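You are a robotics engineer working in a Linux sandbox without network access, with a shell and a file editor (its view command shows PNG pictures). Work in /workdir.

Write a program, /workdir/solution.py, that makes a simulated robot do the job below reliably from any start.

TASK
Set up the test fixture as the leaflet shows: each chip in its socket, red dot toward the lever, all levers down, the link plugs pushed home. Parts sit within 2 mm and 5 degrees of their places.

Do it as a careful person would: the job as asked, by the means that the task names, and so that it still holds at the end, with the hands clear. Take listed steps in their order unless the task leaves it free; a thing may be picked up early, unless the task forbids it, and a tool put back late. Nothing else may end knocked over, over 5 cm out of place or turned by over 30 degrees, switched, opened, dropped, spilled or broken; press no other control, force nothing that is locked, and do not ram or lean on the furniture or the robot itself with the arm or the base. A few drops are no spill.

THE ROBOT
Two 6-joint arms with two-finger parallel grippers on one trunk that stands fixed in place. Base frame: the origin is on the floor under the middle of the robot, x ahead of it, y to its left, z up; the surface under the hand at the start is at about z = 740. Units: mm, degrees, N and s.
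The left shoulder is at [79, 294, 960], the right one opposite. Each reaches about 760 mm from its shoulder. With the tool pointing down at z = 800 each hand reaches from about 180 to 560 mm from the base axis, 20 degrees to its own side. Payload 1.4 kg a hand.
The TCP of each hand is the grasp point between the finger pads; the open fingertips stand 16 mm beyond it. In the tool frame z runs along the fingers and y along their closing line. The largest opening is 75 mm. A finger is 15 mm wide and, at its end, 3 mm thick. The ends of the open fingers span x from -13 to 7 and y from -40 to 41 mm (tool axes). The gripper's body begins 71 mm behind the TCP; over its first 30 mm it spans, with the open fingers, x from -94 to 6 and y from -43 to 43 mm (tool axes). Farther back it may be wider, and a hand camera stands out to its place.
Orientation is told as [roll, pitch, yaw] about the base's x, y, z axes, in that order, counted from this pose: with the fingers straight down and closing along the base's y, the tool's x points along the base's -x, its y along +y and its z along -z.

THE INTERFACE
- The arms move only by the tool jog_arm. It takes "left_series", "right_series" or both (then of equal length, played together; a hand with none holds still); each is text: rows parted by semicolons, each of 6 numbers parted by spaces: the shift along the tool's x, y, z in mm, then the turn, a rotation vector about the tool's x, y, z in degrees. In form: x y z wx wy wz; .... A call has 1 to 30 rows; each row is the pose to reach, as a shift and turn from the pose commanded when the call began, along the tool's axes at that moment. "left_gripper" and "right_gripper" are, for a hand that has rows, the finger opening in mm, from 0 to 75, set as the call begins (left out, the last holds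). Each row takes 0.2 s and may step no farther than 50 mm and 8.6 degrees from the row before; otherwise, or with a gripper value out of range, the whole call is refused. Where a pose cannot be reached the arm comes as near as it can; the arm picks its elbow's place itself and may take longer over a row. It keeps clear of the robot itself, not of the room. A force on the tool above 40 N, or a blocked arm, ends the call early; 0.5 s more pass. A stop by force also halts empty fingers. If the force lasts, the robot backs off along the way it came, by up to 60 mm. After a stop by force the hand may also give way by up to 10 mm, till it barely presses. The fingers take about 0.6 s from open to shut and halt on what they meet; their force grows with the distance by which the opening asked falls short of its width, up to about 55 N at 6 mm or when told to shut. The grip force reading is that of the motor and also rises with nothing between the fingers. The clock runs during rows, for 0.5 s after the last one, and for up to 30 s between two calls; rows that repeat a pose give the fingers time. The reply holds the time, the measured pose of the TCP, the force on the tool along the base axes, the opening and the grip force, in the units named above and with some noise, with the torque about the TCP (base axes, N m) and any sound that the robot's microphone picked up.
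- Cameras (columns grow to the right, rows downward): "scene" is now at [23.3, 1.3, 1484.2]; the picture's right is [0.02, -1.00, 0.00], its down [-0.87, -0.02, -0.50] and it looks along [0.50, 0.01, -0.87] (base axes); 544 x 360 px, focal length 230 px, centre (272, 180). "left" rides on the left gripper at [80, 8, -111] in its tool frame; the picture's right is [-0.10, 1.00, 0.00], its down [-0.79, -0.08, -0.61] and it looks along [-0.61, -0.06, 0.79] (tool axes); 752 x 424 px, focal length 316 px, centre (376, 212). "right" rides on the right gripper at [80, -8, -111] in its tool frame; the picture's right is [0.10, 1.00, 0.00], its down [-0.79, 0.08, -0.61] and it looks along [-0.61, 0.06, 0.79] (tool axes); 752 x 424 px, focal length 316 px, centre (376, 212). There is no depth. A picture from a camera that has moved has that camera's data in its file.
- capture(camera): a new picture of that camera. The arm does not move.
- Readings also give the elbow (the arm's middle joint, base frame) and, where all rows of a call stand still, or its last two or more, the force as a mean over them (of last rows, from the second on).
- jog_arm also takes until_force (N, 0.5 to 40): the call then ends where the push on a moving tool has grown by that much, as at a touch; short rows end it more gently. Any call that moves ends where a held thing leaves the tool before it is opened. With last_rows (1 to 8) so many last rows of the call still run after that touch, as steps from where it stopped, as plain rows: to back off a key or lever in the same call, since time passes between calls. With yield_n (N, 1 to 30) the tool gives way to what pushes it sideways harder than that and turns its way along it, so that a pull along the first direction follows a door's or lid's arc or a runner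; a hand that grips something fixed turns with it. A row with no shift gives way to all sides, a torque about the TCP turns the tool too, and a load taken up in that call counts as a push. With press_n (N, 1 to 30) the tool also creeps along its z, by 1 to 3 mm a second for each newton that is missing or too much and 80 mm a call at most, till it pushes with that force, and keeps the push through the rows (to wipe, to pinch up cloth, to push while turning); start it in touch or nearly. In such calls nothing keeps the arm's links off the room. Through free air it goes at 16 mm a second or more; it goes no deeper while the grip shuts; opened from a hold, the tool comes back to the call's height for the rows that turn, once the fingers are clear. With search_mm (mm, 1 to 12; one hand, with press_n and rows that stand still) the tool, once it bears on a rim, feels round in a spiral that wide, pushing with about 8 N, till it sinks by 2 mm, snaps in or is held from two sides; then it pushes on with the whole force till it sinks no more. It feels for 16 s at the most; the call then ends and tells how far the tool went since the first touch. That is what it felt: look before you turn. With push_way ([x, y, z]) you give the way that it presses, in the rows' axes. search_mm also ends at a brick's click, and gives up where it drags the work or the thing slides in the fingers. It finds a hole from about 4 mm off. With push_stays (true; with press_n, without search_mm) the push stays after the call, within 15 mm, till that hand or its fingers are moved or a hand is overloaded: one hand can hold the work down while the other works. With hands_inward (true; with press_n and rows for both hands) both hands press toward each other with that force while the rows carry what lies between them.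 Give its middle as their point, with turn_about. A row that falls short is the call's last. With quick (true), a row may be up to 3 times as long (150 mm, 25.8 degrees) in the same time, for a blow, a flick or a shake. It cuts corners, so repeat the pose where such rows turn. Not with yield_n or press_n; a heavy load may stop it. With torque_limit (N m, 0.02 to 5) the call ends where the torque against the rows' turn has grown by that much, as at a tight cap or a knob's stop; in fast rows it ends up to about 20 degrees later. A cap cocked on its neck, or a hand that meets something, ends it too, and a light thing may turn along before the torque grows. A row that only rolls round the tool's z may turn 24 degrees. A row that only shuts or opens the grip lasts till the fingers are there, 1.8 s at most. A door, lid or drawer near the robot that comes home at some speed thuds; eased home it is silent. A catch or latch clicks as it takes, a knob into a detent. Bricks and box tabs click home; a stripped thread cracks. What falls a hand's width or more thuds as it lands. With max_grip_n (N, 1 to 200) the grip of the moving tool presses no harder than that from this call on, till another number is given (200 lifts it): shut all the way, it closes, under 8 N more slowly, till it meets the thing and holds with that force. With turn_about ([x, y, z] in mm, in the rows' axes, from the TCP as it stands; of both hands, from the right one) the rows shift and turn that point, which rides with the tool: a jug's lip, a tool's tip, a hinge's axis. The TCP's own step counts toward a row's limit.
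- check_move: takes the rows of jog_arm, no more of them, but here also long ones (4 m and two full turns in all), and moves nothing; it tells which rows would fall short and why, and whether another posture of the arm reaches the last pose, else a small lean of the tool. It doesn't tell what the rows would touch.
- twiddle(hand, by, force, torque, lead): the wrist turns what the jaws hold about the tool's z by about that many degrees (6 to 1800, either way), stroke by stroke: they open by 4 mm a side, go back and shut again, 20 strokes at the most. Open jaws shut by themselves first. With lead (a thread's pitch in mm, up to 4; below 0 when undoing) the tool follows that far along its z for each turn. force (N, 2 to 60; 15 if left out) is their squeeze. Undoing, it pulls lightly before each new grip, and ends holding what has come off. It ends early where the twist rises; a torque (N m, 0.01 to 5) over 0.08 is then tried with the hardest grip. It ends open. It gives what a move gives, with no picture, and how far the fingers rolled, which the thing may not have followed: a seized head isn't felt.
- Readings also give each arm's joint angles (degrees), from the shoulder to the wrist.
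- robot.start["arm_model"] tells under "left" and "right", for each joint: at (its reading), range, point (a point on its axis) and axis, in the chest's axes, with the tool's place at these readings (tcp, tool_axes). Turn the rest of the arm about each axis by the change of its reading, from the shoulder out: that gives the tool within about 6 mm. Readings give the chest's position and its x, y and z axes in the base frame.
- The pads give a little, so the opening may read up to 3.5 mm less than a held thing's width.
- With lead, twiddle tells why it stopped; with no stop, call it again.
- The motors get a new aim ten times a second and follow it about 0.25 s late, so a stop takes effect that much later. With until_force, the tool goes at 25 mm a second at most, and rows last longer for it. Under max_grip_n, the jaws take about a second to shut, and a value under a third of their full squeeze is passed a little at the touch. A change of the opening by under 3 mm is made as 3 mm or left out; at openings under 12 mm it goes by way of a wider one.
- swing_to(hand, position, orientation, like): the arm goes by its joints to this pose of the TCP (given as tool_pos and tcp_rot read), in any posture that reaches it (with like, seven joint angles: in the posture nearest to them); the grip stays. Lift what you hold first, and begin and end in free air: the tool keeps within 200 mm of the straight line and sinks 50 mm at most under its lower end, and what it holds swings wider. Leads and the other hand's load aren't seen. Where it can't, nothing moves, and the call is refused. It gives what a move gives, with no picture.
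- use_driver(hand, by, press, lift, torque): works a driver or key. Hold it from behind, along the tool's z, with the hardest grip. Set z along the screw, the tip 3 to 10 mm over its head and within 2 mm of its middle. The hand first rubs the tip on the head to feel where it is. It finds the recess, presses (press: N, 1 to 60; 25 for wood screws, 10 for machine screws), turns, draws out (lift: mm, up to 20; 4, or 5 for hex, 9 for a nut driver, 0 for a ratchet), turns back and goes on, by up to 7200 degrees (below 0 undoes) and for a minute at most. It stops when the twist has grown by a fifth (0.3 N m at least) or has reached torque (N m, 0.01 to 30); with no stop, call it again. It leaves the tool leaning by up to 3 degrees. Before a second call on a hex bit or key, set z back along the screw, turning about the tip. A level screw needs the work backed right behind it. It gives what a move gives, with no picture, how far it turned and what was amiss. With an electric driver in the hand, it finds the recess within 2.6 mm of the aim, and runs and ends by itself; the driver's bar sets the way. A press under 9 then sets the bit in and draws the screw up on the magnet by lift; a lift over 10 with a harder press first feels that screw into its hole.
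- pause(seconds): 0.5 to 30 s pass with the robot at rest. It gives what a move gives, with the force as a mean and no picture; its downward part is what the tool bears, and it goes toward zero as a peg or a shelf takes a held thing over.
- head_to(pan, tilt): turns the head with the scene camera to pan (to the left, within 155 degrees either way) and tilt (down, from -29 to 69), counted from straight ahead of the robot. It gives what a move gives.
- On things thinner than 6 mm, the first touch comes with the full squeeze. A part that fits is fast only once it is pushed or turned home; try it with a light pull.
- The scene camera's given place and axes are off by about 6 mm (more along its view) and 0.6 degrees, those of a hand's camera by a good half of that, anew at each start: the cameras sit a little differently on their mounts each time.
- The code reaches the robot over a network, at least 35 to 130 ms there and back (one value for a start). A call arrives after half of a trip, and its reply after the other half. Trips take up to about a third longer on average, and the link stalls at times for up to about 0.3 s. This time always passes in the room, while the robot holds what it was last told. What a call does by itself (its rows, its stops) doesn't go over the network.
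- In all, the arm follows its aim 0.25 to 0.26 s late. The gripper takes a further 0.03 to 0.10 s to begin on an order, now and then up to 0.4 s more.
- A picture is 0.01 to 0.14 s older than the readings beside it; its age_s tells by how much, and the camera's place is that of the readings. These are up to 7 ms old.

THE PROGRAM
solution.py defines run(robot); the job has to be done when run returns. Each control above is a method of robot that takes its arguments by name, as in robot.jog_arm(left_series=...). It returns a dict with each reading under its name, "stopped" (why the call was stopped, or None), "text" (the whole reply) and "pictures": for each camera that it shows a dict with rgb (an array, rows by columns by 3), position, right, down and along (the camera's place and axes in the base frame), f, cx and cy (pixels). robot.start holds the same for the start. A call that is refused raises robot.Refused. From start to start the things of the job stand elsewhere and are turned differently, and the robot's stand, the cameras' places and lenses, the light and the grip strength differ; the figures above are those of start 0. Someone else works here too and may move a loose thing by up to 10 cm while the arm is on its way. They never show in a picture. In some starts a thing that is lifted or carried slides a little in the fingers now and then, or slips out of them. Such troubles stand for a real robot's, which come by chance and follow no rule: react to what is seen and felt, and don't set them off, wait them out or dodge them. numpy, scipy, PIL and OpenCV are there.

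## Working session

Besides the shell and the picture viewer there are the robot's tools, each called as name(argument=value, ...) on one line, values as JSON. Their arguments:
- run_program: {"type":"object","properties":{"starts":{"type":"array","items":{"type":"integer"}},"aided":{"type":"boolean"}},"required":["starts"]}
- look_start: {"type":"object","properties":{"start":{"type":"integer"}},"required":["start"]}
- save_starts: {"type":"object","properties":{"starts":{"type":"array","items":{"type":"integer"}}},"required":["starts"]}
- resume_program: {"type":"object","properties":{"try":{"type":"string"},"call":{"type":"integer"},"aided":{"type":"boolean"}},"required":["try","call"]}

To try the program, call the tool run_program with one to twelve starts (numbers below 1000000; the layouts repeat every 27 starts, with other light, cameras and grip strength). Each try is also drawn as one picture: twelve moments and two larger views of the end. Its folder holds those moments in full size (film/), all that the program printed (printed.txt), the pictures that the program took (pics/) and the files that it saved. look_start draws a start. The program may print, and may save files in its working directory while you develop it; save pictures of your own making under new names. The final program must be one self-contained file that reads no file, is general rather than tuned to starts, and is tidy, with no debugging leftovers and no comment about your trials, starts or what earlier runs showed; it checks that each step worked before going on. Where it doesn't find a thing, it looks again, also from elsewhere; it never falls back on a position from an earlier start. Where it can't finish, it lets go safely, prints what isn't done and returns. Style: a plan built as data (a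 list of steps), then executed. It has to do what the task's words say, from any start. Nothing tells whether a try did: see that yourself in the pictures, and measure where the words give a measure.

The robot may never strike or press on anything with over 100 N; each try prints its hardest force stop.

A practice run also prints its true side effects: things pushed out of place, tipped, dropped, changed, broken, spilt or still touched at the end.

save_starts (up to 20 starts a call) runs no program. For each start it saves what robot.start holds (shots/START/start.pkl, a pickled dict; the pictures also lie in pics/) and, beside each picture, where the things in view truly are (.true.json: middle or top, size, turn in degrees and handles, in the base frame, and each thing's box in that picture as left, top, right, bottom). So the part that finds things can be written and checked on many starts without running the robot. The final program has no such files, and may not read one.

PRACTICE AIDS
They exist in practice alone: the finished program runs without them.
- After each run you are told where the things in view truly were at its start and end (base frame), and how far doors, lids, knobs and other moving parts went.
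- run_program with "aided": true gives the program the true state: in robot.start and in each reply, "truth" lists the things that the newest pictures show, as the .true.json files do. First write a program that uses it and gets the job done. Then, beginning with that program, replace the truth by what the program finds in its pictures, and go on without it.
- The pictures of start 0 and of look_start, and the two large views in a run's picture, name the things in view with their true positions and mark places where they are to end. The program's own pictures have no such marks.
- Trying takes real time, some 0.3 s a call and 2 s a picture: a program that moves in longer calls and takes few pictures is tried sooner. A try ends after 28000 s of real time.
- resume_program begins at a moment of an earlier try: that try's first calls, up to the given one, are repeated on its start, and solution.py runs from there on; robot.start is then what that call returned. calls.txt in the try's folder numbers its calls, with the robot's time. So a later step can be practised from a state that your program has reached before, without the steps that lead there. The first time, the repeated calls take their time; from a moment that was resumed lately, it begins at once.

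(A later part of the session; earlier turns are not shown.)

run_program(starts=[133,81,83,84,85,86,88,89,90,91,92,94])

```text
start 133: the program ran to its end; ended at 1252 s after 817 calls; force stops 0; side effects: none; picture: runs/028_start133/film.png
truly, at the start (base frame, mm): white chip middle [191.0, 548.0, 755.0], turned -16.0 degrees; purple chip middle [122.0, 485.0, 755.0], turned 164.0 degrees; grey chip middle [237.0, 534.0, 755.0], turned -16.0 degrees; purple chip middle [214.0, 458.0, 755.0], turned -16.0 degrees; white chip middle [168.0, 471.0, 755.0], turned 164.0 degrees; grey chip middle [145.0, 561.0, 755.0], turned -16.0 degrees; red link plug middle [324.0, 173.0, 746.0], turned 73.0 degrees; yellow link plug middle [663.0, 154.0, 747.0], turned -139.0 degrees; blue link plug middle [470.0, 431.0, 746.0], turned 122.0 degrees; white link plug middle [465.0, 85.0, 746.0], turned -106.0 degrees; chip rest middle [179.0, 510.0, 748.0], turned -16.0 degrees; socket one lever middle [273.0, 369.0, 801.0], turned to 0.0 degrees (shut 90.0, open 0.0); socket six lever middle [449.0, 193.0, 801.0], turned to 0.0 degrees (shut 90.0, open 0.0); socket five lever middle [414.0, 228.0, 801.0], turned to 0.0 degrees (shut 90.0, open 0.0); socket four lever middle [379.0, 263.0, 801.0], turned to 0.0 degrees (shut 90.0, open 0.0); socket two lever middle [308.0, 334.0, 801.0], turned to 0.0 degrees (shut 90.0, open 0.0)
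truly, at the end (base frame, mm): white chip middle [304.0, 382.0, 785.0], turned -45.0 degrees; purple chip middle [410.0, 275.0, 785.0], turned -45.0 degrees; grey chip middle [375.0, 310.0, 785.0], turned -45.0 degrees; purple chip middle [339.0, 346.0, 785.0], turned -45.0 degrees; white chip middle [446.0, 240.0, 785.0], turned -45.0 degrees; grey chip middle [480.0, 205.0, 785.0], turned -45.0 degrees; red link plug middle [361.0, 438.0, 779.0], turned 135.0 degrees; yellow link plug middle [431.0, 368.0, 779.0], turned 135.0 degrees; blue link plug middle [467.0, 333.0, 779.0], turned 135.0 degrees; white link plug middle [537.0, 262.0, 779.0], turned 135.0 degrees; chip rest middle [179.0, 510.0, 748.0], turned -16.0 degrees; leaflet middle [689.0, 461.0, 873.0], turned -57.0 degrees
truly, parts that move: socket one lever turns from 90 (shut) to 0 (open) degrees: 0 at the start, 0 to 90 on the way, 90 at the end; socket six lever turns from 90 (shut) to 0 (open) degrees: 0 at the start, 0 to 90 on the way, 90 at the end; socket five lever turns from 90 (shut) to 0 (open) degrees: 0 at the start, 0 to 90 on the way, 90 at the end; socket four lever turns from 90 (shut) to 0 (open) degrees: 0 at the start, 0 to 90 on the way, 90 at the end; socket two lever turns from 90 (shut) to 0 (open) degrees: 0 at the start, 0 to 90 on the way, 90 at the end; socket three lever turns from 90 (shut) to 0 (open) degrees: 0 at the start, 0 to 90 on the way, 90 at the end
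The fixture is set up.

start 81: the program ran to its end; ended at 1231 s after 792 calls; force stops 0; side effects: none; picture: runs/028_start81/film.png
truly, at the start (base frame, mm): white chip middle [497.0, 238.0, 755.0], turned -101.0 degrees; purple chip middle [428.0, 301.0, 755.0], turned 79.0 degrees; grey chip middle [488.0, 191.0, 755.0], turned -101.0 degrees; purple chip middle [409.0, 206.0, 755.0], turned -101.0 degrees; white chip middle [419.0, 253.0, 755.0], turned 79.0 degrees; grey chip middle [506.0, 285.0, 755.0], turned -101.0 degrees; red link plug middle [368.0, -70.0, 746.0], turned -13.0 degrees; yellow link plug middle [343.0, -196.0, 746.0], turned -134.0 degrees; white link plug middle [573.0, -446.0, 746.0], turned 28.0 degrees; socket four lever middle [454.0, -81.0, 801.0], turned to 0.0 degrees (shut 90.0, open 0.0); socket five lever middle [454.0, -131.0, 801.0], turned to 0.0 degrees (shut 90.0, open 0.0); socket three lever middle [454.0, -31.0, 801.0], turned to 0.0 degrees (shut 90.0, open 0.0); socket six lever middle [454.0, -181.0, 801.0], turned to 0.0 degrees (shut 90.0, open 0.0); socket two lever middle [454.0, 19.0, 801.0], turned to 0.0 degrees (shut 90.0, open 0.0); socket one lever middle [454.0, 69.0, 801.0], turned to 0.0 degrees (shut 90.0, open 0.0); chip rest middle [458.0, 246.0, 748.0], turned -101.0 degrees
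truly, at the end (base frame, mm): white chip middle [485.0, 55.0, 785.0], turned -90.0 degrees; purple chip middle [485.0, -95.0, 785.0], turned -90.0 degrees; grey chip middle [485.0, -45.0, 785.0], turned -90.0 degrees; purple chip middle [484.0, 5.0, 785.0], turned -90.0 degrees; white chip middle [485.0, -145.0, 785.0], turned -90.0 degrees; grey chip middle [485.0, -195.0, 785.0], turned -90.0 degrees; red link plug middle [565.0, 55.0, 779.0], turned 90.0 degrees; yellow link plug middle [565.0, -45.0, 779.0], turned 90.0 degrees; blue link plug middle [565.0, -95.0, 779.0], turned -90.0 degrees; white link plug middle [565.0, -195.0, 779.0], turned 90.0 degrees; plug holder middle [490.0, -350.0, 751.0], turned -90.0 degrees; socket six lever middle [434.0, -181.0, 781.0], turned to 90.0 degrees (shut 90.0, open 0.0); chip rest middle [457.0, 245.0, 748.0], turned -101.0 degrees; socket five lever middle [434.0, -131.0, 781.0], turned to 90.0 degrees (shut 90.0, open 0.0); socket four lever middle [434.0, -81.0, 781.0], turned to 90.0 degrees (shut 90.0, open 0.0)
truly, parts that move: socket four lever turns from 90 (shut) to 0 (open) degrees: 0 at the start, 0 to 90 on the way, 90 at the end; socket five lever turns from 90 (shut) to 0 (open) degrees: 0 at the start, 0 to 90 on the way, 90 at the end; socket three lever turns from 90 (shut) to 0 (open) degrees: 0 at the start, 0 to 90 on the way, 90 at the end; socket six lever turns from 90 (shut) to 0 (open) degrees: 0 at the start, 0 to 90 on the way, 90 at the end; socket two lever turns from 90 (shut) to 0 (open) degrees: 0 at the start, 0 to 90 on the way, 90 at the end; socket one lever turns from 90 (shut) to 0 (open) degrees: 0 at the start, 0 to 90 on the way, 90 at the end
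The fixture is set up.

start 83: the program ran to its end; ended at 1324 s after 843 calls; force stops 0; side effects: none; picture: runs/028_start83/film.png
truly, at the start (base frame, mm): white chip middle [552.0, 134.0, 755.0], turned -73.0 degrees; purple chip middle [461.0, 157.0, 755.0], turned 107.0 degrees; grey chip middle [566.0, 88.0, 755.0], turned -73.0 degrees; purple chip middle [489.0, 65.0, 755.0], turned -73.0 degrees; white chip middle [475.0, 111.0, 755.0], turned 107.0 degrees; grey chip middle [538.0, 180.0, 755.0], turned -73.0 degrees; red link plug middle [346.0, -515.0, 747.0], turned -30.0 degrees; yellow link plug middle [462.0, -392.0, 746.0], turned -165.0 degrees; blue link plug middle [522.0, -603.0, 746.0], turned -27.0 degrees; white link plug middle [396.0, -122.0, 746.0], turned -109.0 degrees; socket six lever middle [454.0, -281.0, 801.0], turned to 0.0 degrees (shut 90.0, open 0.0); socket five lever middle [454.0, -231.0, 801.0], turned to 0.0 degrees (shut 90.0, open 0.0); socket four lever middle [454.0, -181.0, 801.0], turned to 0.0 degrees (shut 90.0, open 0.0); socket one lever middle [454.0, -31.0, 801.0], turned to 0.0 degrees (shut 90.0, open 0.0); plug holder middle [414.0, -475.0, 751.0], turned -96.0 degrees; chip rest middle [514.0, 123.0, 748.0], turned -73.0 degrees
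truly, at the end (base frame, mm): white chip middle [484.0, -45.0, 785.0], turned -90.0 degrees; purple chip middle [485.0, -195.0, 785.0], turned -90.0 degrees; grey chip middle [485.0, -295.0, 785.0], turned -90.0 degrees; purple chip middle [484.0, -95.0, 785.0], turned -90.0 degrees; white chip middle [485.0, -245.0, 785.0], turned -90.0 degrees; grey chip middle [485.0, -145.0, 785.0], turned -90.0 degrees; red link plug middle [565.0, -45.0, 779.0], turned 90.0 degrees; yellow link plug middle [565.0, -145.0, 779.0], turned 90.0 degrees; blue link plug middle [565.0, -195.0, 779.0], turned 90.0 degrees; white link plug middle [565.0, -295.0, 779.0], turned 90.0 degrees; socket six lever middle [434.0, -281.0, 781.0], turned to 90.0 degrees (shut 90.0, open 0.0); plug holder middle [414.0, -475.0, 751.0], turned -96.0 degrees; socket five lever middle [434.0, -231.0, 781.0], turned to 90.0 degrees (shut 90.0, open 0.0); socket four lever middle [434.0, -181.0, 781.0], turned to 90.0 degrees (shut 90.0, open 0.0); socket three lever middle [434.0, -131.0, 781.0], turned to 90.0 degrees (shut 90.0, open 0.0); chip rest middle [512.0, 125.0, 748.0], turned -73.0 degrees
truly, parts that move: socket six lever turns from 90 (shut) to 0 (open) degrees: 0 at the start, 0 to 90 on the way, 90 at the end; socket five lever turns from 90 (shut) to 0 (open) degrees: 0 at the start, 0 to 90 on the way, 90 at the end; socket four lever turns from 90 (shut) to 0 (open) degrees: 0 at the start, 0 to 90 on the way, 90 at the end; socket one lever turns from 90 (shut) to 0 (open) degrees: 0 at the start, 0 to 90 on the way, 90 at the end; socket two lever turns from 90 (shut) to 0 (open) degrees: 0 at the start, 0 to 90 on the way, 90 at the end; socket three lever turns from 90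 (shut) to 0 (open) degrees: 0 at the start, 0 to 90 on the way, 90 at the end
The fixture is set up.

start 84: the program ran to its end; ended at 1223 s after 785 calls; force stops 0; side effects: none; picture: runs/028_start84/film.png
truly, at the start (base frame, mm): white chip middle [519.0, 237.0, 755.0], turned -62.0 degrees; purple chip middle [426.0, 242.0, 755.0], turned 118.0 degrees; grey chip middle [541.0, 194.0, 755.0], turned -62.0 degrees; purple chip middle [470.0, 157.0, 755.0], turned -62.0 degrees; white chip middle [448.0, 200.0, 755.0], turned 118.0 degrees; grey chip middle [497.0, 279.0, 755.0], turned -62.0 degrees; red link plug middle [507.0, -294.0, 746.0], turned -47.0 degrees; yellow link plug middle [645.0, -242.0, 746.0], turned 15.0 degrees; blue link plug middle [646.0, -165.0, 746.0], turned 77.0 degrees; white link plug middle [688.0, -353.0, 746.0], turned -104.0 degrees; plug holder middle [490.0, -350.0, 751.0], turned -90.0 degrees; socket six lever middle [454.0, -181.0, 801.0], turned to 0.0 degrees (shut 90.0, open 0.0); chip rest middle [484.0, 218.0, 748.0], turned -62.0 degrees; socket five lever middle [454.0, -131.0, 801.0], turned to 0.0 degrees (shut 90.0, open 0.0)
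truly, at the end (base frame, mm): white chip middle [484.0, 55.0, 785.0], turned -90.0 degrees; purple chip middle [485.0, -95.0, 785.0], turned -90.0 degrees; grey chip middle [484.0, -45.0, 785.0], turned -90.0 degrees; purple chip middle [484.0, 5.0, 785.0], turned -90.0 degrees; white chip middle [484.0, -145.0, 785.0], turned -90.0 degrees; grey chip middle [484.0, -195.0, 785.0], turned -90.0 degrees; red link plug middle [565.0, 55.0, 779.0], turned 90.0 degrees; yellow link plug middle [565.0, -45.0, 779.0], turned 90.0 degrees; blue link plug middle [565.0, -95.0, 779.0], turned 90.0 degrees; white link plug middle [565.0, -195.0, 779.0], turned 90.0 degrees; plug holder middle [490.0, -350.0, 751.0], turned -90.0 degrees; socket six lever middle [434.0, -181.0, 781.0], turned to 90.0 degrees (shut 90.0, open 0.0); chip rest middle [482.0, 220.0, 748.0], turned -62.0 degrees; socket five lever middle [434.0, -131.0, 781.0], turned to 90.0 degrees (shut 90.0, open 0.0)
truly, parts that move: socket six lever turns from 90 (shut) to 0 (open) degrees: 0 at the start, 0 to 90 on the way, 90 at the end; socket five lever turns from 90 (shut) to 0 (open) degrees: 0 at the start, 0 to 90 on the way, 90 at the end; socket one lever turns from 90 (shut) to 0 (open) degrees: 0 at the start, 0 to 90 on the way, 90 at the end; socket four lever turns from 90 (shut) to 0 (open) degrees: 0 at the start, 0 to 90 on the way, 90 at the end; socket two lever turns from 90 (shut) to 0 (open) degrees: 0 at the start, 0 to 90 on the way, 89.9 at the end; socket three lever turns from 90 (shut) to 0 (open) degrees: 0 at the start, 0 to 90 on the way, 90 at the end
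The fixture is set up.

start 85: the program ran to its end; ended at 1220 s after 757 calls; force stops 0; side effects: none; picture: runs/028_start85/film.png
truly, at the start (base frame, mm): white chip middle [526.0, 251.0, 755.0], turned -83.0 degrees; purple chip middle [441.0, 289.0, 755.0], turned 97.0 degrees; grey chip middle [532.0, 203.0, 755.0], turned -83.0 degrees; purple chip middle [453.0, 193.0, 755.0], turned -83.0 degrees; white chip middle [447.0, 241.0, 755.0], turned 97.0 degrees; grey chip middle [521.0, 298.0, 755.0], turned -83.0 degrees; red link plug middle [351.0, -144.0, 746.0], turned -102.0 degrees; yellow link plug middle [611.0, -345.0, 746.0], turned -55.0 degrees; blue link plug middle [497.0, -424.0, 746.0], turned 53.0 degrees; white link plug middle [375.0, -10.0, 746.0], turned -137.0 degrees; socket five lever middle [454.0, -131.0, 801.0], turned to 0.0 degrees (shut 90.0, open 0.0); socket four lever middle [454.0, -82.0, 801.0], turned to 0.0 degrees (shut 90.0, open 0.0); socket six lever middle [454.0, -181.0, 801.0], turned to 0.0 degrees (shut 90.0, open 0.0); socket three lever middle [454.0, -31.0, 801.0], turned to 0.0 degrees (shut 90.0, open 0.0); socket two lever middle [454.0, 19.0, 801.0], turned to 0.0 degrees (shut 90.0, open 0.0); socket one lever middle [454.0, 69.0, 801.0], turned to 0.0 degrees (shut 90.0, open 0.0)
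truly, at the end (base frame, mm): white chip middle [484.0, 55.0, 785.0], turned -90.0 degrees; purple chip middle [484.0, -95.0, 785.0], turned -90.0 degrees; grey chip middle [484.0, -45.0, 785.0], turned -90.0 degrees; purple chip middle [484.0, 5.0, 785.0], turned -90.0 degrees; white chip middle [484.0, -145.0, 785.0], turned -90.0 degrees; grey chip middle [484.0, -195.0, 785.0], turned -90.0 degrees; red link plug middle [565.0, 55.0, 779.0], turned 90.0 degrees; yellow link plug middle [565.0, -45.0, 779.0], turned 90.0 degrees; blue link plug middle [565.0, -95.0, 779.0], turned 90.0 degrees; white link plug middle [565.0, -195.0, 779.0], turned 90.0 degrees; plug holder middle [490.0, -350.0, 751.0], turned -90.0 degrees; socket six lever middle [434.0, -181.0, 781.0], turned to 90.0 degrees (shut 90.0, open 0.0); chip rest middle [486.0, 247.0, 748.0], turned -83.0 degrees; socket five lever middle [434.0, -131.0, 781.0], turned to 90.0 degrees (shut 90.0, open 0.0)
truly, parts that move: socket five lever turns from 90 (shut) to 0 (open) degrees: 0 at the start, 0 to 90 on the way, 90 at the end; socket four lever turns from 90 (shut) to 0 (open) degrees: 0 at the start, 0 to 90 on the way, 90 at the end; socket six lever turns from 90 (shut) to 0 (open) degrees: 0 at the start, 0 to 90 on the way, 90 at the end; socket three lever turns from 90 (shut) to 0 (open) degrees: 0 at the start, 0 to 90 on the way, 90 at the end; socket two lever turns from 90 (shut) to 0 (open) degrees: 0 at the start, 0 to 90 on the way, 90 at the end; socket one lever turns from 90 (shut) to 0 (open) degrees: 0 at the start, 0 to 89.4 on the way, 89.3 at the end
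The fixture is set up.

start 86: the program ran to its end; ended at 1266 s after 815 calls; force stops 0; side effects: none; picture: runs/028_start86/film.png
truly, at the start (base frame, mm): white chip middle [529.0, 231.0, 755.0], turned -114.0 degrees; purple chip middle [475.0, 307.0, 755.0], turned 66.0 degrees; grey chip middle [510.0, 187.0, 755.0], turned -114.0 degrees; purple chip middle [436.0, 219.0, 755.0], turned -114.0 degrees; white chip middle [456.0, 263.0, 755.0], turned 66.0 degrees; grey chip middle [549.0, 275.0, 755.0], turned -114.0 degrees; red link plug middle [322.0, -109.0, 746.0], turned 37.0 degrees; yellow link plug middle [651.0, -174.0, 746.0], turned -36.0 degrees; blue link plug middle [522.0, -412.0, 746.0], turned 64.0 degrees; white link plug middle [373.0, -338.0, 748.0], turned 44.0 degrees; socket five lever middle [454.0, -131.0, 801.0], turned to 0.0 degrees (shut 90.0, open 0.0); socket six lever middle [454.0, -181.0, 801.0], turned to 0.0 degrees (shut 90.0, open 0.0); socket four lever middle [454.0, -81.0, 801.0], turned to 0.0 degrees (shut 90.0, open 0.0); socket three lever middle [454.0, -31.0, 801.0], turned to 0.0 degrees (shut 90.0, open 0.0); socket two lever middle [454.0, 19.0, 801.0], turned to 0.0 degrees (shut 90.0, open 0.0); socket one lever middle [454.0, 69.0, 801.0], turned to 0.0 degrees (shut 90.0, open 0.0)
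truly, at the end (base frame, mm): white chip middle [484.0, 55.0, 785.0], turned -90.0 degrees; purple chip middle [484.0, -94.0, 785.0], turned -90.0 degrees; grey chip middle [485.0, -45.0, 785.0], turned -90.0 degrees; purple chip middle [484.0, 6.0, 785.0], turned -90.0 degrees; white chip middle [484.0, -145.0, 785.0], turned -89.0 degrees; grey chip middle [484.0, -195.0, 785.0], turned -90.0 degrees; red link plug middle [565.0, 55.0, 779.0], turned 90.0 degrees; yellow link plug middle [565.0, -45.0, 779.0], turned 90.0 degrees; blue link plug middle [565.0, -95.0, 779.0], turned 90.0 degrees; white link plug middle [565.0, -195.0, 779.0], turned 90.0 degrees; plug holder middle [479.0, -332.0, 751.0], turned -88.0 degrees; socket six lever middle [434.0, -181.0, 781.0], turned to 90.0 degrees (shut 90.0, open 0.0); chip rest middle [491.0, 246.0, 748.0], turned -114.0 degrees; socket five lever middle [434.0, -131.0, 781.0], turned to 90.0 degrees (shut 90.0, open 0.0); socket four lever middle [434.0, -81.0, 781.0], turned to 90.0 degrees (shut 90.0, open 0.0)
truly, parts that move: socket five lever turns from 90 (shut) to 0 (open) degrees: 0 at the start, 0 to 90 on the way, 90 at the end; socket six lever turns from 90 (shut) to 0 (open) degrees: 0 at the start, 0 to 90 on the way, 90 at the end; socket four lever turns from 90 (shut) to 0 (open) degrees: 0 at the start, 0 to 90 on the way, 90 at the end; socket three lever turns from 90 (shut) to 0 (open) degrees: 0 at the start, 0 to 90 on the way, 90 at the end; socket two lever turns from 90 (shut) to 0 (open) degrees: 0 at the start, 0 to 90 on the way, 90 at the end; socket one lever turns from 90 (shut) to 0 (open) degrees: 0 at the start, 0 to 88.8 on the way, 88.8 at the end
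The fixture is set up.

start 88: the program ran to its end; ended at 1212 s after 750 calls; force stops 0; side effects: none; picture: runs/028_start88/film.png
truly, at the start (base frame, mm): white chip middle [455.0, 289.0, 755.0], turned -103.0 degrees; purple chip middle [388.0, 354.0, 755.0], turned 77.0 degrees; grey chip middle [445.0, 243.0, 755.0], turned -103.0 degrees; purple chip middle [367.0, 261.0, 755.0], turned -103.0 degrees; white chip middle [378.0, 307.0, 755.0], turned 77.0 degrees; grey chip middle [466.0, 336.0, 755.0], turned -103.0 degrees; red link plug middle [444.0, -223.0, 746.0], turned 70.0 degrees; yellow link plug middle [584.0, -414.0, 746.0], turned -146.0 degrees; blue link plug middle [715.0, -235.0, 746.0], turned 71.0 degrees; white link plug middle [646.0, -275.0, 746.0], turned 148.0 degrees; plug holder middle [490.0, -300.0, 751.0], turned -90.0 degrees; chip rest middle [417.0, 298.0, 748.0], turned -103.0 degrees; socket six lever middle [454.0, -131.0, 801.0], turned to 0.0 degrees (shut 90.0, open 0.0); socket five lever middle [454.0, -81.0, 801.0], turned to 0.0 degrees (shut 90.0, open 0.0)
truly, at the end (base frame, mm): white chip middle [484.0, 105.0, 785.0], turned -90.0 degrees; purple chip middle [484.0, 56.0, 785.0], turned -90.0 degrees; grey chip middle [484.0, -145.0, 785.0], turned -91.0 degrees; purple chip middle [484.0, -45.0, 785.0], turned -90.0 degrees; white chip middle [484.0, -95.0, 785.0], turned -90.0 degrees; grey chip middle [484.0, 5.0, 785.0], turned -90.0 degrees; red link plug middle [565.0, 105.0, 779.0], turned 90.0 degrees; yellow link plug middle [565.0, 5.0, 779.0], turned 90.0 degrees; blue link plug middle [565.0, -45.0, 779.0], turned 90.0 degrees; white link plug middle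 [565.0, -145.0, 779.0], turned 90.0 degrees; chip rest middle [416.0, 298.0, 748.0], turned -103.0 degrees; plug holder middle [490.0, -300.0, 751.0], turned -90.0 degrees; socket six lever middle [434.0, -131.0, 781.0], turned to 90.0 degrees (shut 90.0, open 0.0)
truly, parts that move: socket six lever turns from 90 (shut) to 0 (open) degrees: 0 at the start, 0 to 90 on the way, 90 at the end; socket five lever turns from 90 (shut) to 0 (open) degrees: 0 at the start, 0 to 90 on the way, 90 at the end; socket one lever turns from 90 (shut) to 0 (open) degrees: 0 at the start, 0 to 89 on the way, 89 at the end; socket two lever turns from 90 (shut) to 0 (open) degrees: 0 at the start, 0 to 90 on the way, 90 at the end; socket three lever turns from 90 (shut) to 0 (open) degrees: 0 at the start, 0 to 90 on the way, 90 at the end; socket four lever turns from 90 (shut) to 0 (open) degrees: 0 at the start, 0 to 90 on the way, 90 at the end
The fixture is set up.

start 89: the program ran to its end; ended at 1178 s after 754 calls; force stops 0; side effects: none; picture: runs/028_start89/film.png
truly, at the start (base frame, mm): white chip middle [534.0, 327.0, 755.0], turned -79.0 degrees; purple chip middle [447.0, 358.0, 755.0], turned 101.0 degrees; grey chip middle [544.0, 280.0, 755.0], turned -79.0 degrees; purple chip middle [465.0, 264.0, 755.0], turned -79.0 degrees; white chip middle [456.0, 311.0, 755.0], turned 101.0 degrees; grey chip middle [525.0, 374.0, 755.0], turned -79.0 degrees; red link plug middle [562.0, -333.0, 746.0], turned -176.0 degrees; yellow link plug middle [313.0, 31.0, 746.0], turned 58.0 degrees; blue link plug middle [317.0, -82.0, 746.0], turned -118.0 degrees; white link plug middle [432.0, -176.0, 746.0], turned -97.0 degrees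; socket six lever middle [454.0, -81.0, 801.0], turned to 0.0 degrees (shut 90.0, open 0.0); socket five lever middle [454.0, -31.0, 801.0], turned to 0.0 degrees (shut 90.0, open 0.0); socket four lever middle [454.0, 19.0, 801.0], turned to 0.0 degrees (shut 90.0, open 0.0); socket three lever middle [454.0, 69.0, 801.0], turned to 0.0 degrees (shut 90.0, open 0.0); socket two lever middle [454.0, 119.0, 801.0], turned to 0.0 degrees (shut 90.0, open 0.0); socket one lever middle [454.0, 169.0, 801.0], turned to 0.0 degrees (shut 90.0, open 0.0)
truly, at the end (base frame, mm): white chip middle [484.0, 155.0, 785.0], turned -90.0 degrees; purple chip middle [484.0, 5.0, 785.0], turned -90.0 degrees; grey chip middle [484.0, -95.0, 785.0], turned -90.0 degrees; purple chip middle [484.0, 106.0, 785.0], turned -90.0 degrees; white chip middle [484.0, -45.0, 785.0], turned -90.0 degrees; grey chip middle [484.0, 55.0, 785.0], turned -90.0 degrees; red link plug middle [565.0, 155.0, 779.0], turned 90.0 degrees; yellow link plug middle [565.0, 55.0, 779.0], turned 90.0 degrees; blue link plug middle [565.0, 5.0, 779.0], turned 90.0 degrees; white link plug middle [565.0, -95.0, 779.0], turned 90.0 degrees; chip rest middle [495.0, 319.0, 748.0], turned -79.0 degrees; plug holder middle [490.0, -250.0, 751.0], turned -90.0 degrees; socket six lever middle [434.0, -81.0, 781.0], turned to 90.0 degrees (shut 90.0, open 0.0)
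truly, parts that move: socket six lever turns from 90 (shut) to 0 (open) degrees: 0 at the start, 0 to 90 on the way, 90 at the end; socket five lever turns from 90 (shut) to 0 (open) degrees: 0 at the start, 0 to 90 on the way, 90 at the end; socket four lever turns from 90 (shut) to 0 (open) degrees: 0 at the start, 0 to 90 on the way, 90 at the end; socket three lever turns from 90 (shut) to 0 (open) degrees: 0 at the start, 0 to 90 on the way, 90 at the end; socket two lever turns from 90 (shut) to 0 (open) degrees: 0 at the start, 0 to 90 on the way, 90 at the end; socket one lever turns from 90 (shut) to 0 (open) degrees: 0 at the start, 0 to 90 on the way, 90 at the end
The fixture is set up.

start 90: the program ran to its end; ended at 1373 s after 891 calls; force stops 0; side effects: none; picture: runs/028_start90/film.png
truly, at the start (base frame, mm): white chip middle [635.0, 244.0, 755.0], turned -97.0 degrees; purple chip middle [562.0, 301.0, 755.0], turned 83.0 degrees; grey chip middle [630.0, 196.0, 755.0], turned -97.0 degrees; purple chip middle [550.0, 206.0, 755.0], turned -97.0 degrees; white chip middle [556.0, 253.0, 755.0], turned 83.0 degrees; grey chip middle [641.0, 291.0, 755.0], turned -97.0 degrees; red link plug middle [613.0, -269.0, 746.0], turned -62.0 degrees; yellow link plug middle [343.0, -269.0, 746.0], turned 32.0 degrees; blue link plug middle [353.0, -180.0, 746.0], turned 60.0 degrees; white link plug middle [629.0, -371.0, 746.0], turned 77.0 degrees; plug holder middle [490.0, -350.0, 751.0], turned -90.0 degrees; socket six lever middle [454.0, -181.0, 801.0], turned to 0.0 degrees (shut 90.0, open 0.0); socket five lever middle [454.0, -131.0, 801.0], turned to 0.0 degrees (shut 90.0, open 0.0); socket four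 lever middle [454.0, -81.0, 801.0], turned to 0.0 degrees (shut 90.0, open 0.0)
truly, at the end (base frame, mm): white chip middle [484.0, -145.0, 785.0], turned -90.0 degrees; purple chip middle [484.0, -95.0, 785.0], turned -90.0 degrees; grey chip middle [484.0, -195.0, 785.0], turned -90.0 degrees; purple chip middle [484.0, 5.0, 785.0], turned -90.0 degrees; white chip middle [485.0, 55.0, 785.0], turned -90.0 degrees; grey chip middle [484.0, -45.0, 785.0], turned -90.0 degrees; red link plug middle [565.0, 55.0, 779.0], turned 90.0 degrees; yellow link plug middle [565.0, -45.0, 779.0], turned 90.0 degrees; blue link plug middle [565.0, -95.0, 779.0], turned 90.0 degrees; white link plug middle [565.0, -195.0, 779.0], turned 90.0 degrees; plug holder middle [490.0, -350.0, 751.0], turned -90.0 degrees; socket six lever middle [434.0, -181.0, 781.0], turned to 90.0 degrees (shut 90.0, open 0.0); socket five lever middle [434.0, -131.0, 782.0], turned to 87.1 degrees (shut 90.0, open 0.0); chip rest middle [596.0, 249.0, 748.0], turned -97.0 degrees
truly, parts that move: socket six lever turns from 90 (shut) to 0 (open) degrees: 0 at the start, 0 to 90 on the way, 90 at the end; socket five lever turns from 90 (shut) to 0 (open) degrees: 0 at the start, 0 to 87.1 on the way, 87.1 at the end; socket four lever turns from 90 (shut) to 0 (open) degrees: 0 at the start, 0 to 89.2 on the way, 89.1 at the end; socket one lever turns from 90 (shut) to 0 (open) degrees: 0 at the start, 0 to 86.2 on the way, 86.2 at the end; socket two lever turns from 90 (shut) to 0 (open) degrees: 0 at the start, 0 to 89.9 on the way, 89.8 at the end; socket three lever turns from 90 (shut) to 0 (open) degrees: 0 at the start, 0 to 89.5 on the way, 89.4 at the end
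The fixture is set up.

start 91: the program ran to its end; ended at 1272 s after 780 calls; force stops 0; side effects: none; picture: runs/028_start91/film.png
truly, at the start (base frame, mm): white chip middle [536.0, 313.0, 755.0], turned -106.0 degrees; purple chip middle [472.0, 381.0, 755.0], turned 74.0 degrees; grey chip middle [523.0, 267.0, 755.0], turned -106.0 degrees; purple chip middle [446.0, 289.0, 755.0], turned -106.0 degrees; white chip middle [459.0, 335.0, 755.0], turned 74.0 degrees; grey chip middle [549.0, 359.0, 755.0], turned -106.0 degrees; red link plug middle [580.0, -399.0, 746.0], turned -92.0 degrees; yellow link plug middle [392.0, 31.0, 746.0], turned -73.0 degrees; blue link plug middle [694.0, -227.0, 746.0], turned 166.0 degrees; white link plug middle [402.0, -203.0, 746.0], turned 45.0 degrees; plug holder middle [490.0, -300.0, 751.0], turned -90.0 degrees; chip rest middle [497.0, 324.0, 748.0], turned -106.0 degrees; socket six lever middle [454.0, -131.0, 801.0], turned to 0.0 degrees (shut 90.0, open 0.0); socket five lever middle [454.0, -81.0, 801.0], turned to 0.0 degrees (shut 90.0, open 0.0)
truly, at the end (base frame, mm): white chip middle [484.0, 105.0, 785.0], turned -90.0 degrees; purple chip middle [484.0, -45.0, 785.0], turned -90.0 degrees; grey chip middle [485.0, 5.0, 785.0], turned -90.0 degrees; purple chip middle [485.0, 55.0, 785.0], turned -90.0 degrees; white chip middle [484.0, -95.0, 785.0], turned -89.0 degrees; grey chip middle [484.0, -145.0, 785.0], turned -89.0 degrees; red link plug middle [565.0, 105.0, 779.0], turned 90.0 degrees; yellow link plug middle [565.0, 5.0, 779.0], turned 90.0 degrees; blue link plug middle [565.0, -45.0, 779.0], turned 90.0 degrees; white link plug middle [565.0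, -145.0, 779.0], turned 90.0 degrees; plug holder middle [490.0, -300.0, 751.0], turned -90.0 degrees; chip rest middle [496.0, 323.0, 748.0], turned -105.0 degrees; socket six lever middle [434.0, -131.0, 781.0], turned to 90.0 degrees (shut 90.0, open 0.0)
truly, parts that move: socket six lever turns from 90 (shut) to 0 (open) degrees: 0 at the start, 0 to 90 on the way, 90 at the end; socket five lever turns from 90 (shut) to 0 (open) degrees: 0 at the start, 0 to 90 on the way, 90 at the end; socket one lever turns from 90 (shut) to 0 (open) degrees: 0 at the start, 0 to 90 on the way, 90 at the end; socket two lever turns from 90 (shut) to 0 (open) degrees: 0 at the start, 0 to 90 on the way, 90 at the end; socket three lever turns from 90 (shut) to 0 (open) degrees: 0 at the start, 0 to 90 on the way, 90 at the end; socket four lever turns from 90 (shut) to 0 (open) degrees: 0 at the start, 0 to 89.7 on the way, 89.7 at the end
The fixture is set up.

start 92: the program ran to its end; ended at 1319 s after 813 calls; force stops 0; side effects: none; picture: runs/028_start92/film.png
truly, at the start (base frame, mm): white chip middle [615.0, 164.0, 755.0], turned -92.0 degrees; purple chip middle [537.0, 214.0, 755.0], turned 88.0 degrees; grey chip middle [614.0, 116.0, 755.0], turned -92.0 degrees; purple chip middle [534.0, 119.0, 755.0], turned -92.0 degrees; white chip middle [535.0, 167.0, 755.0], turned 88.0 degrees; grey chip middle [617.0, 212.0, 755.0], turned -92.0 degrees; red link plug middle [338.0, -289.0, 746.0], turned 99.0 degrees; yellow link plug middle [428.0, -516.0, 746.0], turned 35.0 degrees; blue link plug middle [367.0, -351.0, 746.0], turned 83.0 degrees; white link plug middle [508.0, -536.0, 746.0], turned -8.0 degrees; socket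 five lever middle [454.0, -181.0, 801.0], turned to 0.0 degrees (shut 90.0, open 0.0); socket six lever middle [454.0, -231.0, 801.0], turned to 0.0 degrees (shut 90.0, open 0.0); socket four lever middle [454.0, -131.0, 801.0], turned to 0.0 degrees (shut 90.0, open 0.0); socket three lever middle [454.0, -81.0, 801.0], turned to 0.0 degrees (shut 90.0, open 0.0); socket two lever middle [454.0, -31.0, 801.0], turned to 0.0 degrees (shut 90.0, open 0.0); socket one lever middle [454.0, 19.0, 801.0], turned to 0.0 degrees (shut 90.0, open 0.0)
truly, at the end (base frame, mm): white chip middle [485.0, -195.0, 785.0], turned -90.0 degrees; purple chip middle [484.0, -45.0, 785.0], turned -91.0 degrees; grey chip middle [485.0, -245.0, 785.0], turned -90.0 degrees; purple chip middle [484.0, -145.0, 785.0], turned -90.0 degrees; white chip middle [484.0, 5.0, 785.0], turned -90.0 degrees; grey chip middle [484.0, -95.0, 785.0], turned -90.0 degrees; red link plug middle [565.0, 5.0, 779.0], turned 90.0 degrees; yellow link plug middle [565.0, -95.0, 779.0], turned 90.0 degrees; blue link plug middle [565.0, -145.0, 779.0], turned 90.0 degrees; white link plug middle [565.0, -245.0, 779.0], turned 90.0 degrees; socket six lever middle [434.0, -231.0, 781.0], turned to 90.0 degrees (shut 90.0, open 0.0); plug holder middle [490.0, -400.0, 751.0], turned -90.0 degrees; socket five lever middle [434.0, -181.0, 781.0], turned to 90.0 degrees (shut 90.0, open 0.0); socket four lever middle [434.0, -131.0, 781.0], turned to 90.0 degrees (shut 90.0, open 0.0)
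truly, parts that move: socket five lever turns from 90 (shut) to 0 (open) degrees: 0 at the start, 0 to 90 on the way, 90 at the end; socket six lever turns from 90 (shut) to 0 (open) degrees: 0 at the start, 0 to 90 on the way, 90 at the end; socket four lever turns from 90 (shut) to 0 (open) degrees: 0 at the start, 0 to 90 on the way, 90 at the end; socket three lever turns from 90 (shut) to 0 (open) degrees: 0 at the start, 0 to 90 on the way, 90 at the end; socket two lever turns from 90 (shut) to 0 (open) degrees: 0 at the start, 0 to 90 on the way, 90 at the end; socket one lever turns from 90 (shut) to 0 (open) degrees: 0 at the start, 0 to 90 on the way, 90 at the end
The fixture is set up.

start 94: the program ran to its end; ended at 1207 s after 728 calls; force stops 0; side effects: none; picture: runs/028_start94/film.png
truly, at the start (base frame, mm): white chip middle [567.0, 176.0, 755.0], turned -124.0 degrees; purple chip middle [528.0, 261.0, 755.0], turned 56.0 degrees; grey chip middle [540.0, 136.0, 755.0], turned -124.0 degrees; purple chip middle [474.0, 181.0, 755.0], turned -124.0 degrees; white chip middle [501.0, 221.0, 755.0], turned 56.0 degrees; grey chip middle [594.0, 216.0, 755.0], turned -124.0 degrees; red link plug middle [321.0, -177.0, 746.0], turned 3.0 degrees; yellow link plug middle [327.0, -497.0, 746.0], turned -118.0 degrees; blue link plug middle [583.0, -481.0, 746.0], turned -118.0 degrees; white link plug middle [436.0, -460.0, 746.0], turned -133.0 degrees; socket four lever middle [454.0, -131.0, 801.0], turned to 0.0 degrees (shut 90.0, open 0.0); socket five lever middle [454.0, -181.0, 801.0], turned to 0.0 degrees (shut 90.0, open 0.0); socket three lever middle [454.0, -81.0, 801.0], turned to 0.0 degrees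 (shut 90.0, open 0.0); socket two lever middle [454.0, -31.0, 801.0], turned to 0.0 degrees (shut 90.0, open 0.0); socket one lever middle [454.0, 19.0, 801.0], turned to 0.0 degrees (shut 90.0, open 0.0); plug holder middle [490.0, -400.0, 751.0], turned -90.0 degrees
truly, at the end (base frame, mm): white chip middle [484.0, -195.0, 785.0], turned -91.0 degrees; purple chip middle [485.0, -145.0, 785.0], turned -90.0 degrees; grey chip middle [484.0, -95.0, 785.0], turned -90.0 degrees; purple chip middle [484.0, -45.0, 785.0], turned -91.0 degrees; white chip middle [484.0, 5.0, 785.0], turned -90.0 degrees; grey chip middle [484.0, -245.0, 785.0], turned -90.0 degrees; red link plug middle [565.0, 5.0, 779.0], turned 90.0 degrees; yellow link plug middle [565.0, -95.0, 779.0], turned 90.0 degrees; blue link plug middle [565.0, -145.0, 779.0], turned 90.0 degrees; white link plug middle [565.0, -245.0, 779.0], turned 90.0 degrees; socket six lever middle [434.0, -231.0, 781.0], turned to 90.0 degrees (shut 90.0, open 0.0); plug holder middle [490.0, -400.0, 751.0], turned -90.0 degrees; socket five lever middle [434.0, -181.0, 781.0], turned to 90.0 degrees (shut 90.0, open 0.0); socket four lever middle [434.0, -131.0, 781.0], turned to 90.0 degrees (shut 90.0, open 0.0); chip rest middle [531.0, 196.0, 748.0], turned -124.0 degrees
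truly, parts that move: socket four lever turns from 90 (shut) to 0 (open) degrees: 0 at the start, 0 to 90 on the way, 90 at the end; socket five lever turns from 90 (shut) to 0 (open) degrees: 0 at the start, 0 to 90 on the way, 90 at the end; socket three lever turns from 90 (shut) to 0 (open) degrees: 0 at the start, 0 to 90 on the way, 90 at the end; socket two lever turns from 90 (shut) to 0 (open) degrees: 0 at the start, 0 to 90 on the way, 90 at the end; socket one lever turns from 90 (shut) to 0 (open) degrees: 0 at the start, 0 to 90 on the way, 90 at the end; socket six lever turns from 90 (shut) to 0 (open) degrees: 0 at the start, 0 to 90 on the way, 90 at the end
The fixture is set up.
```

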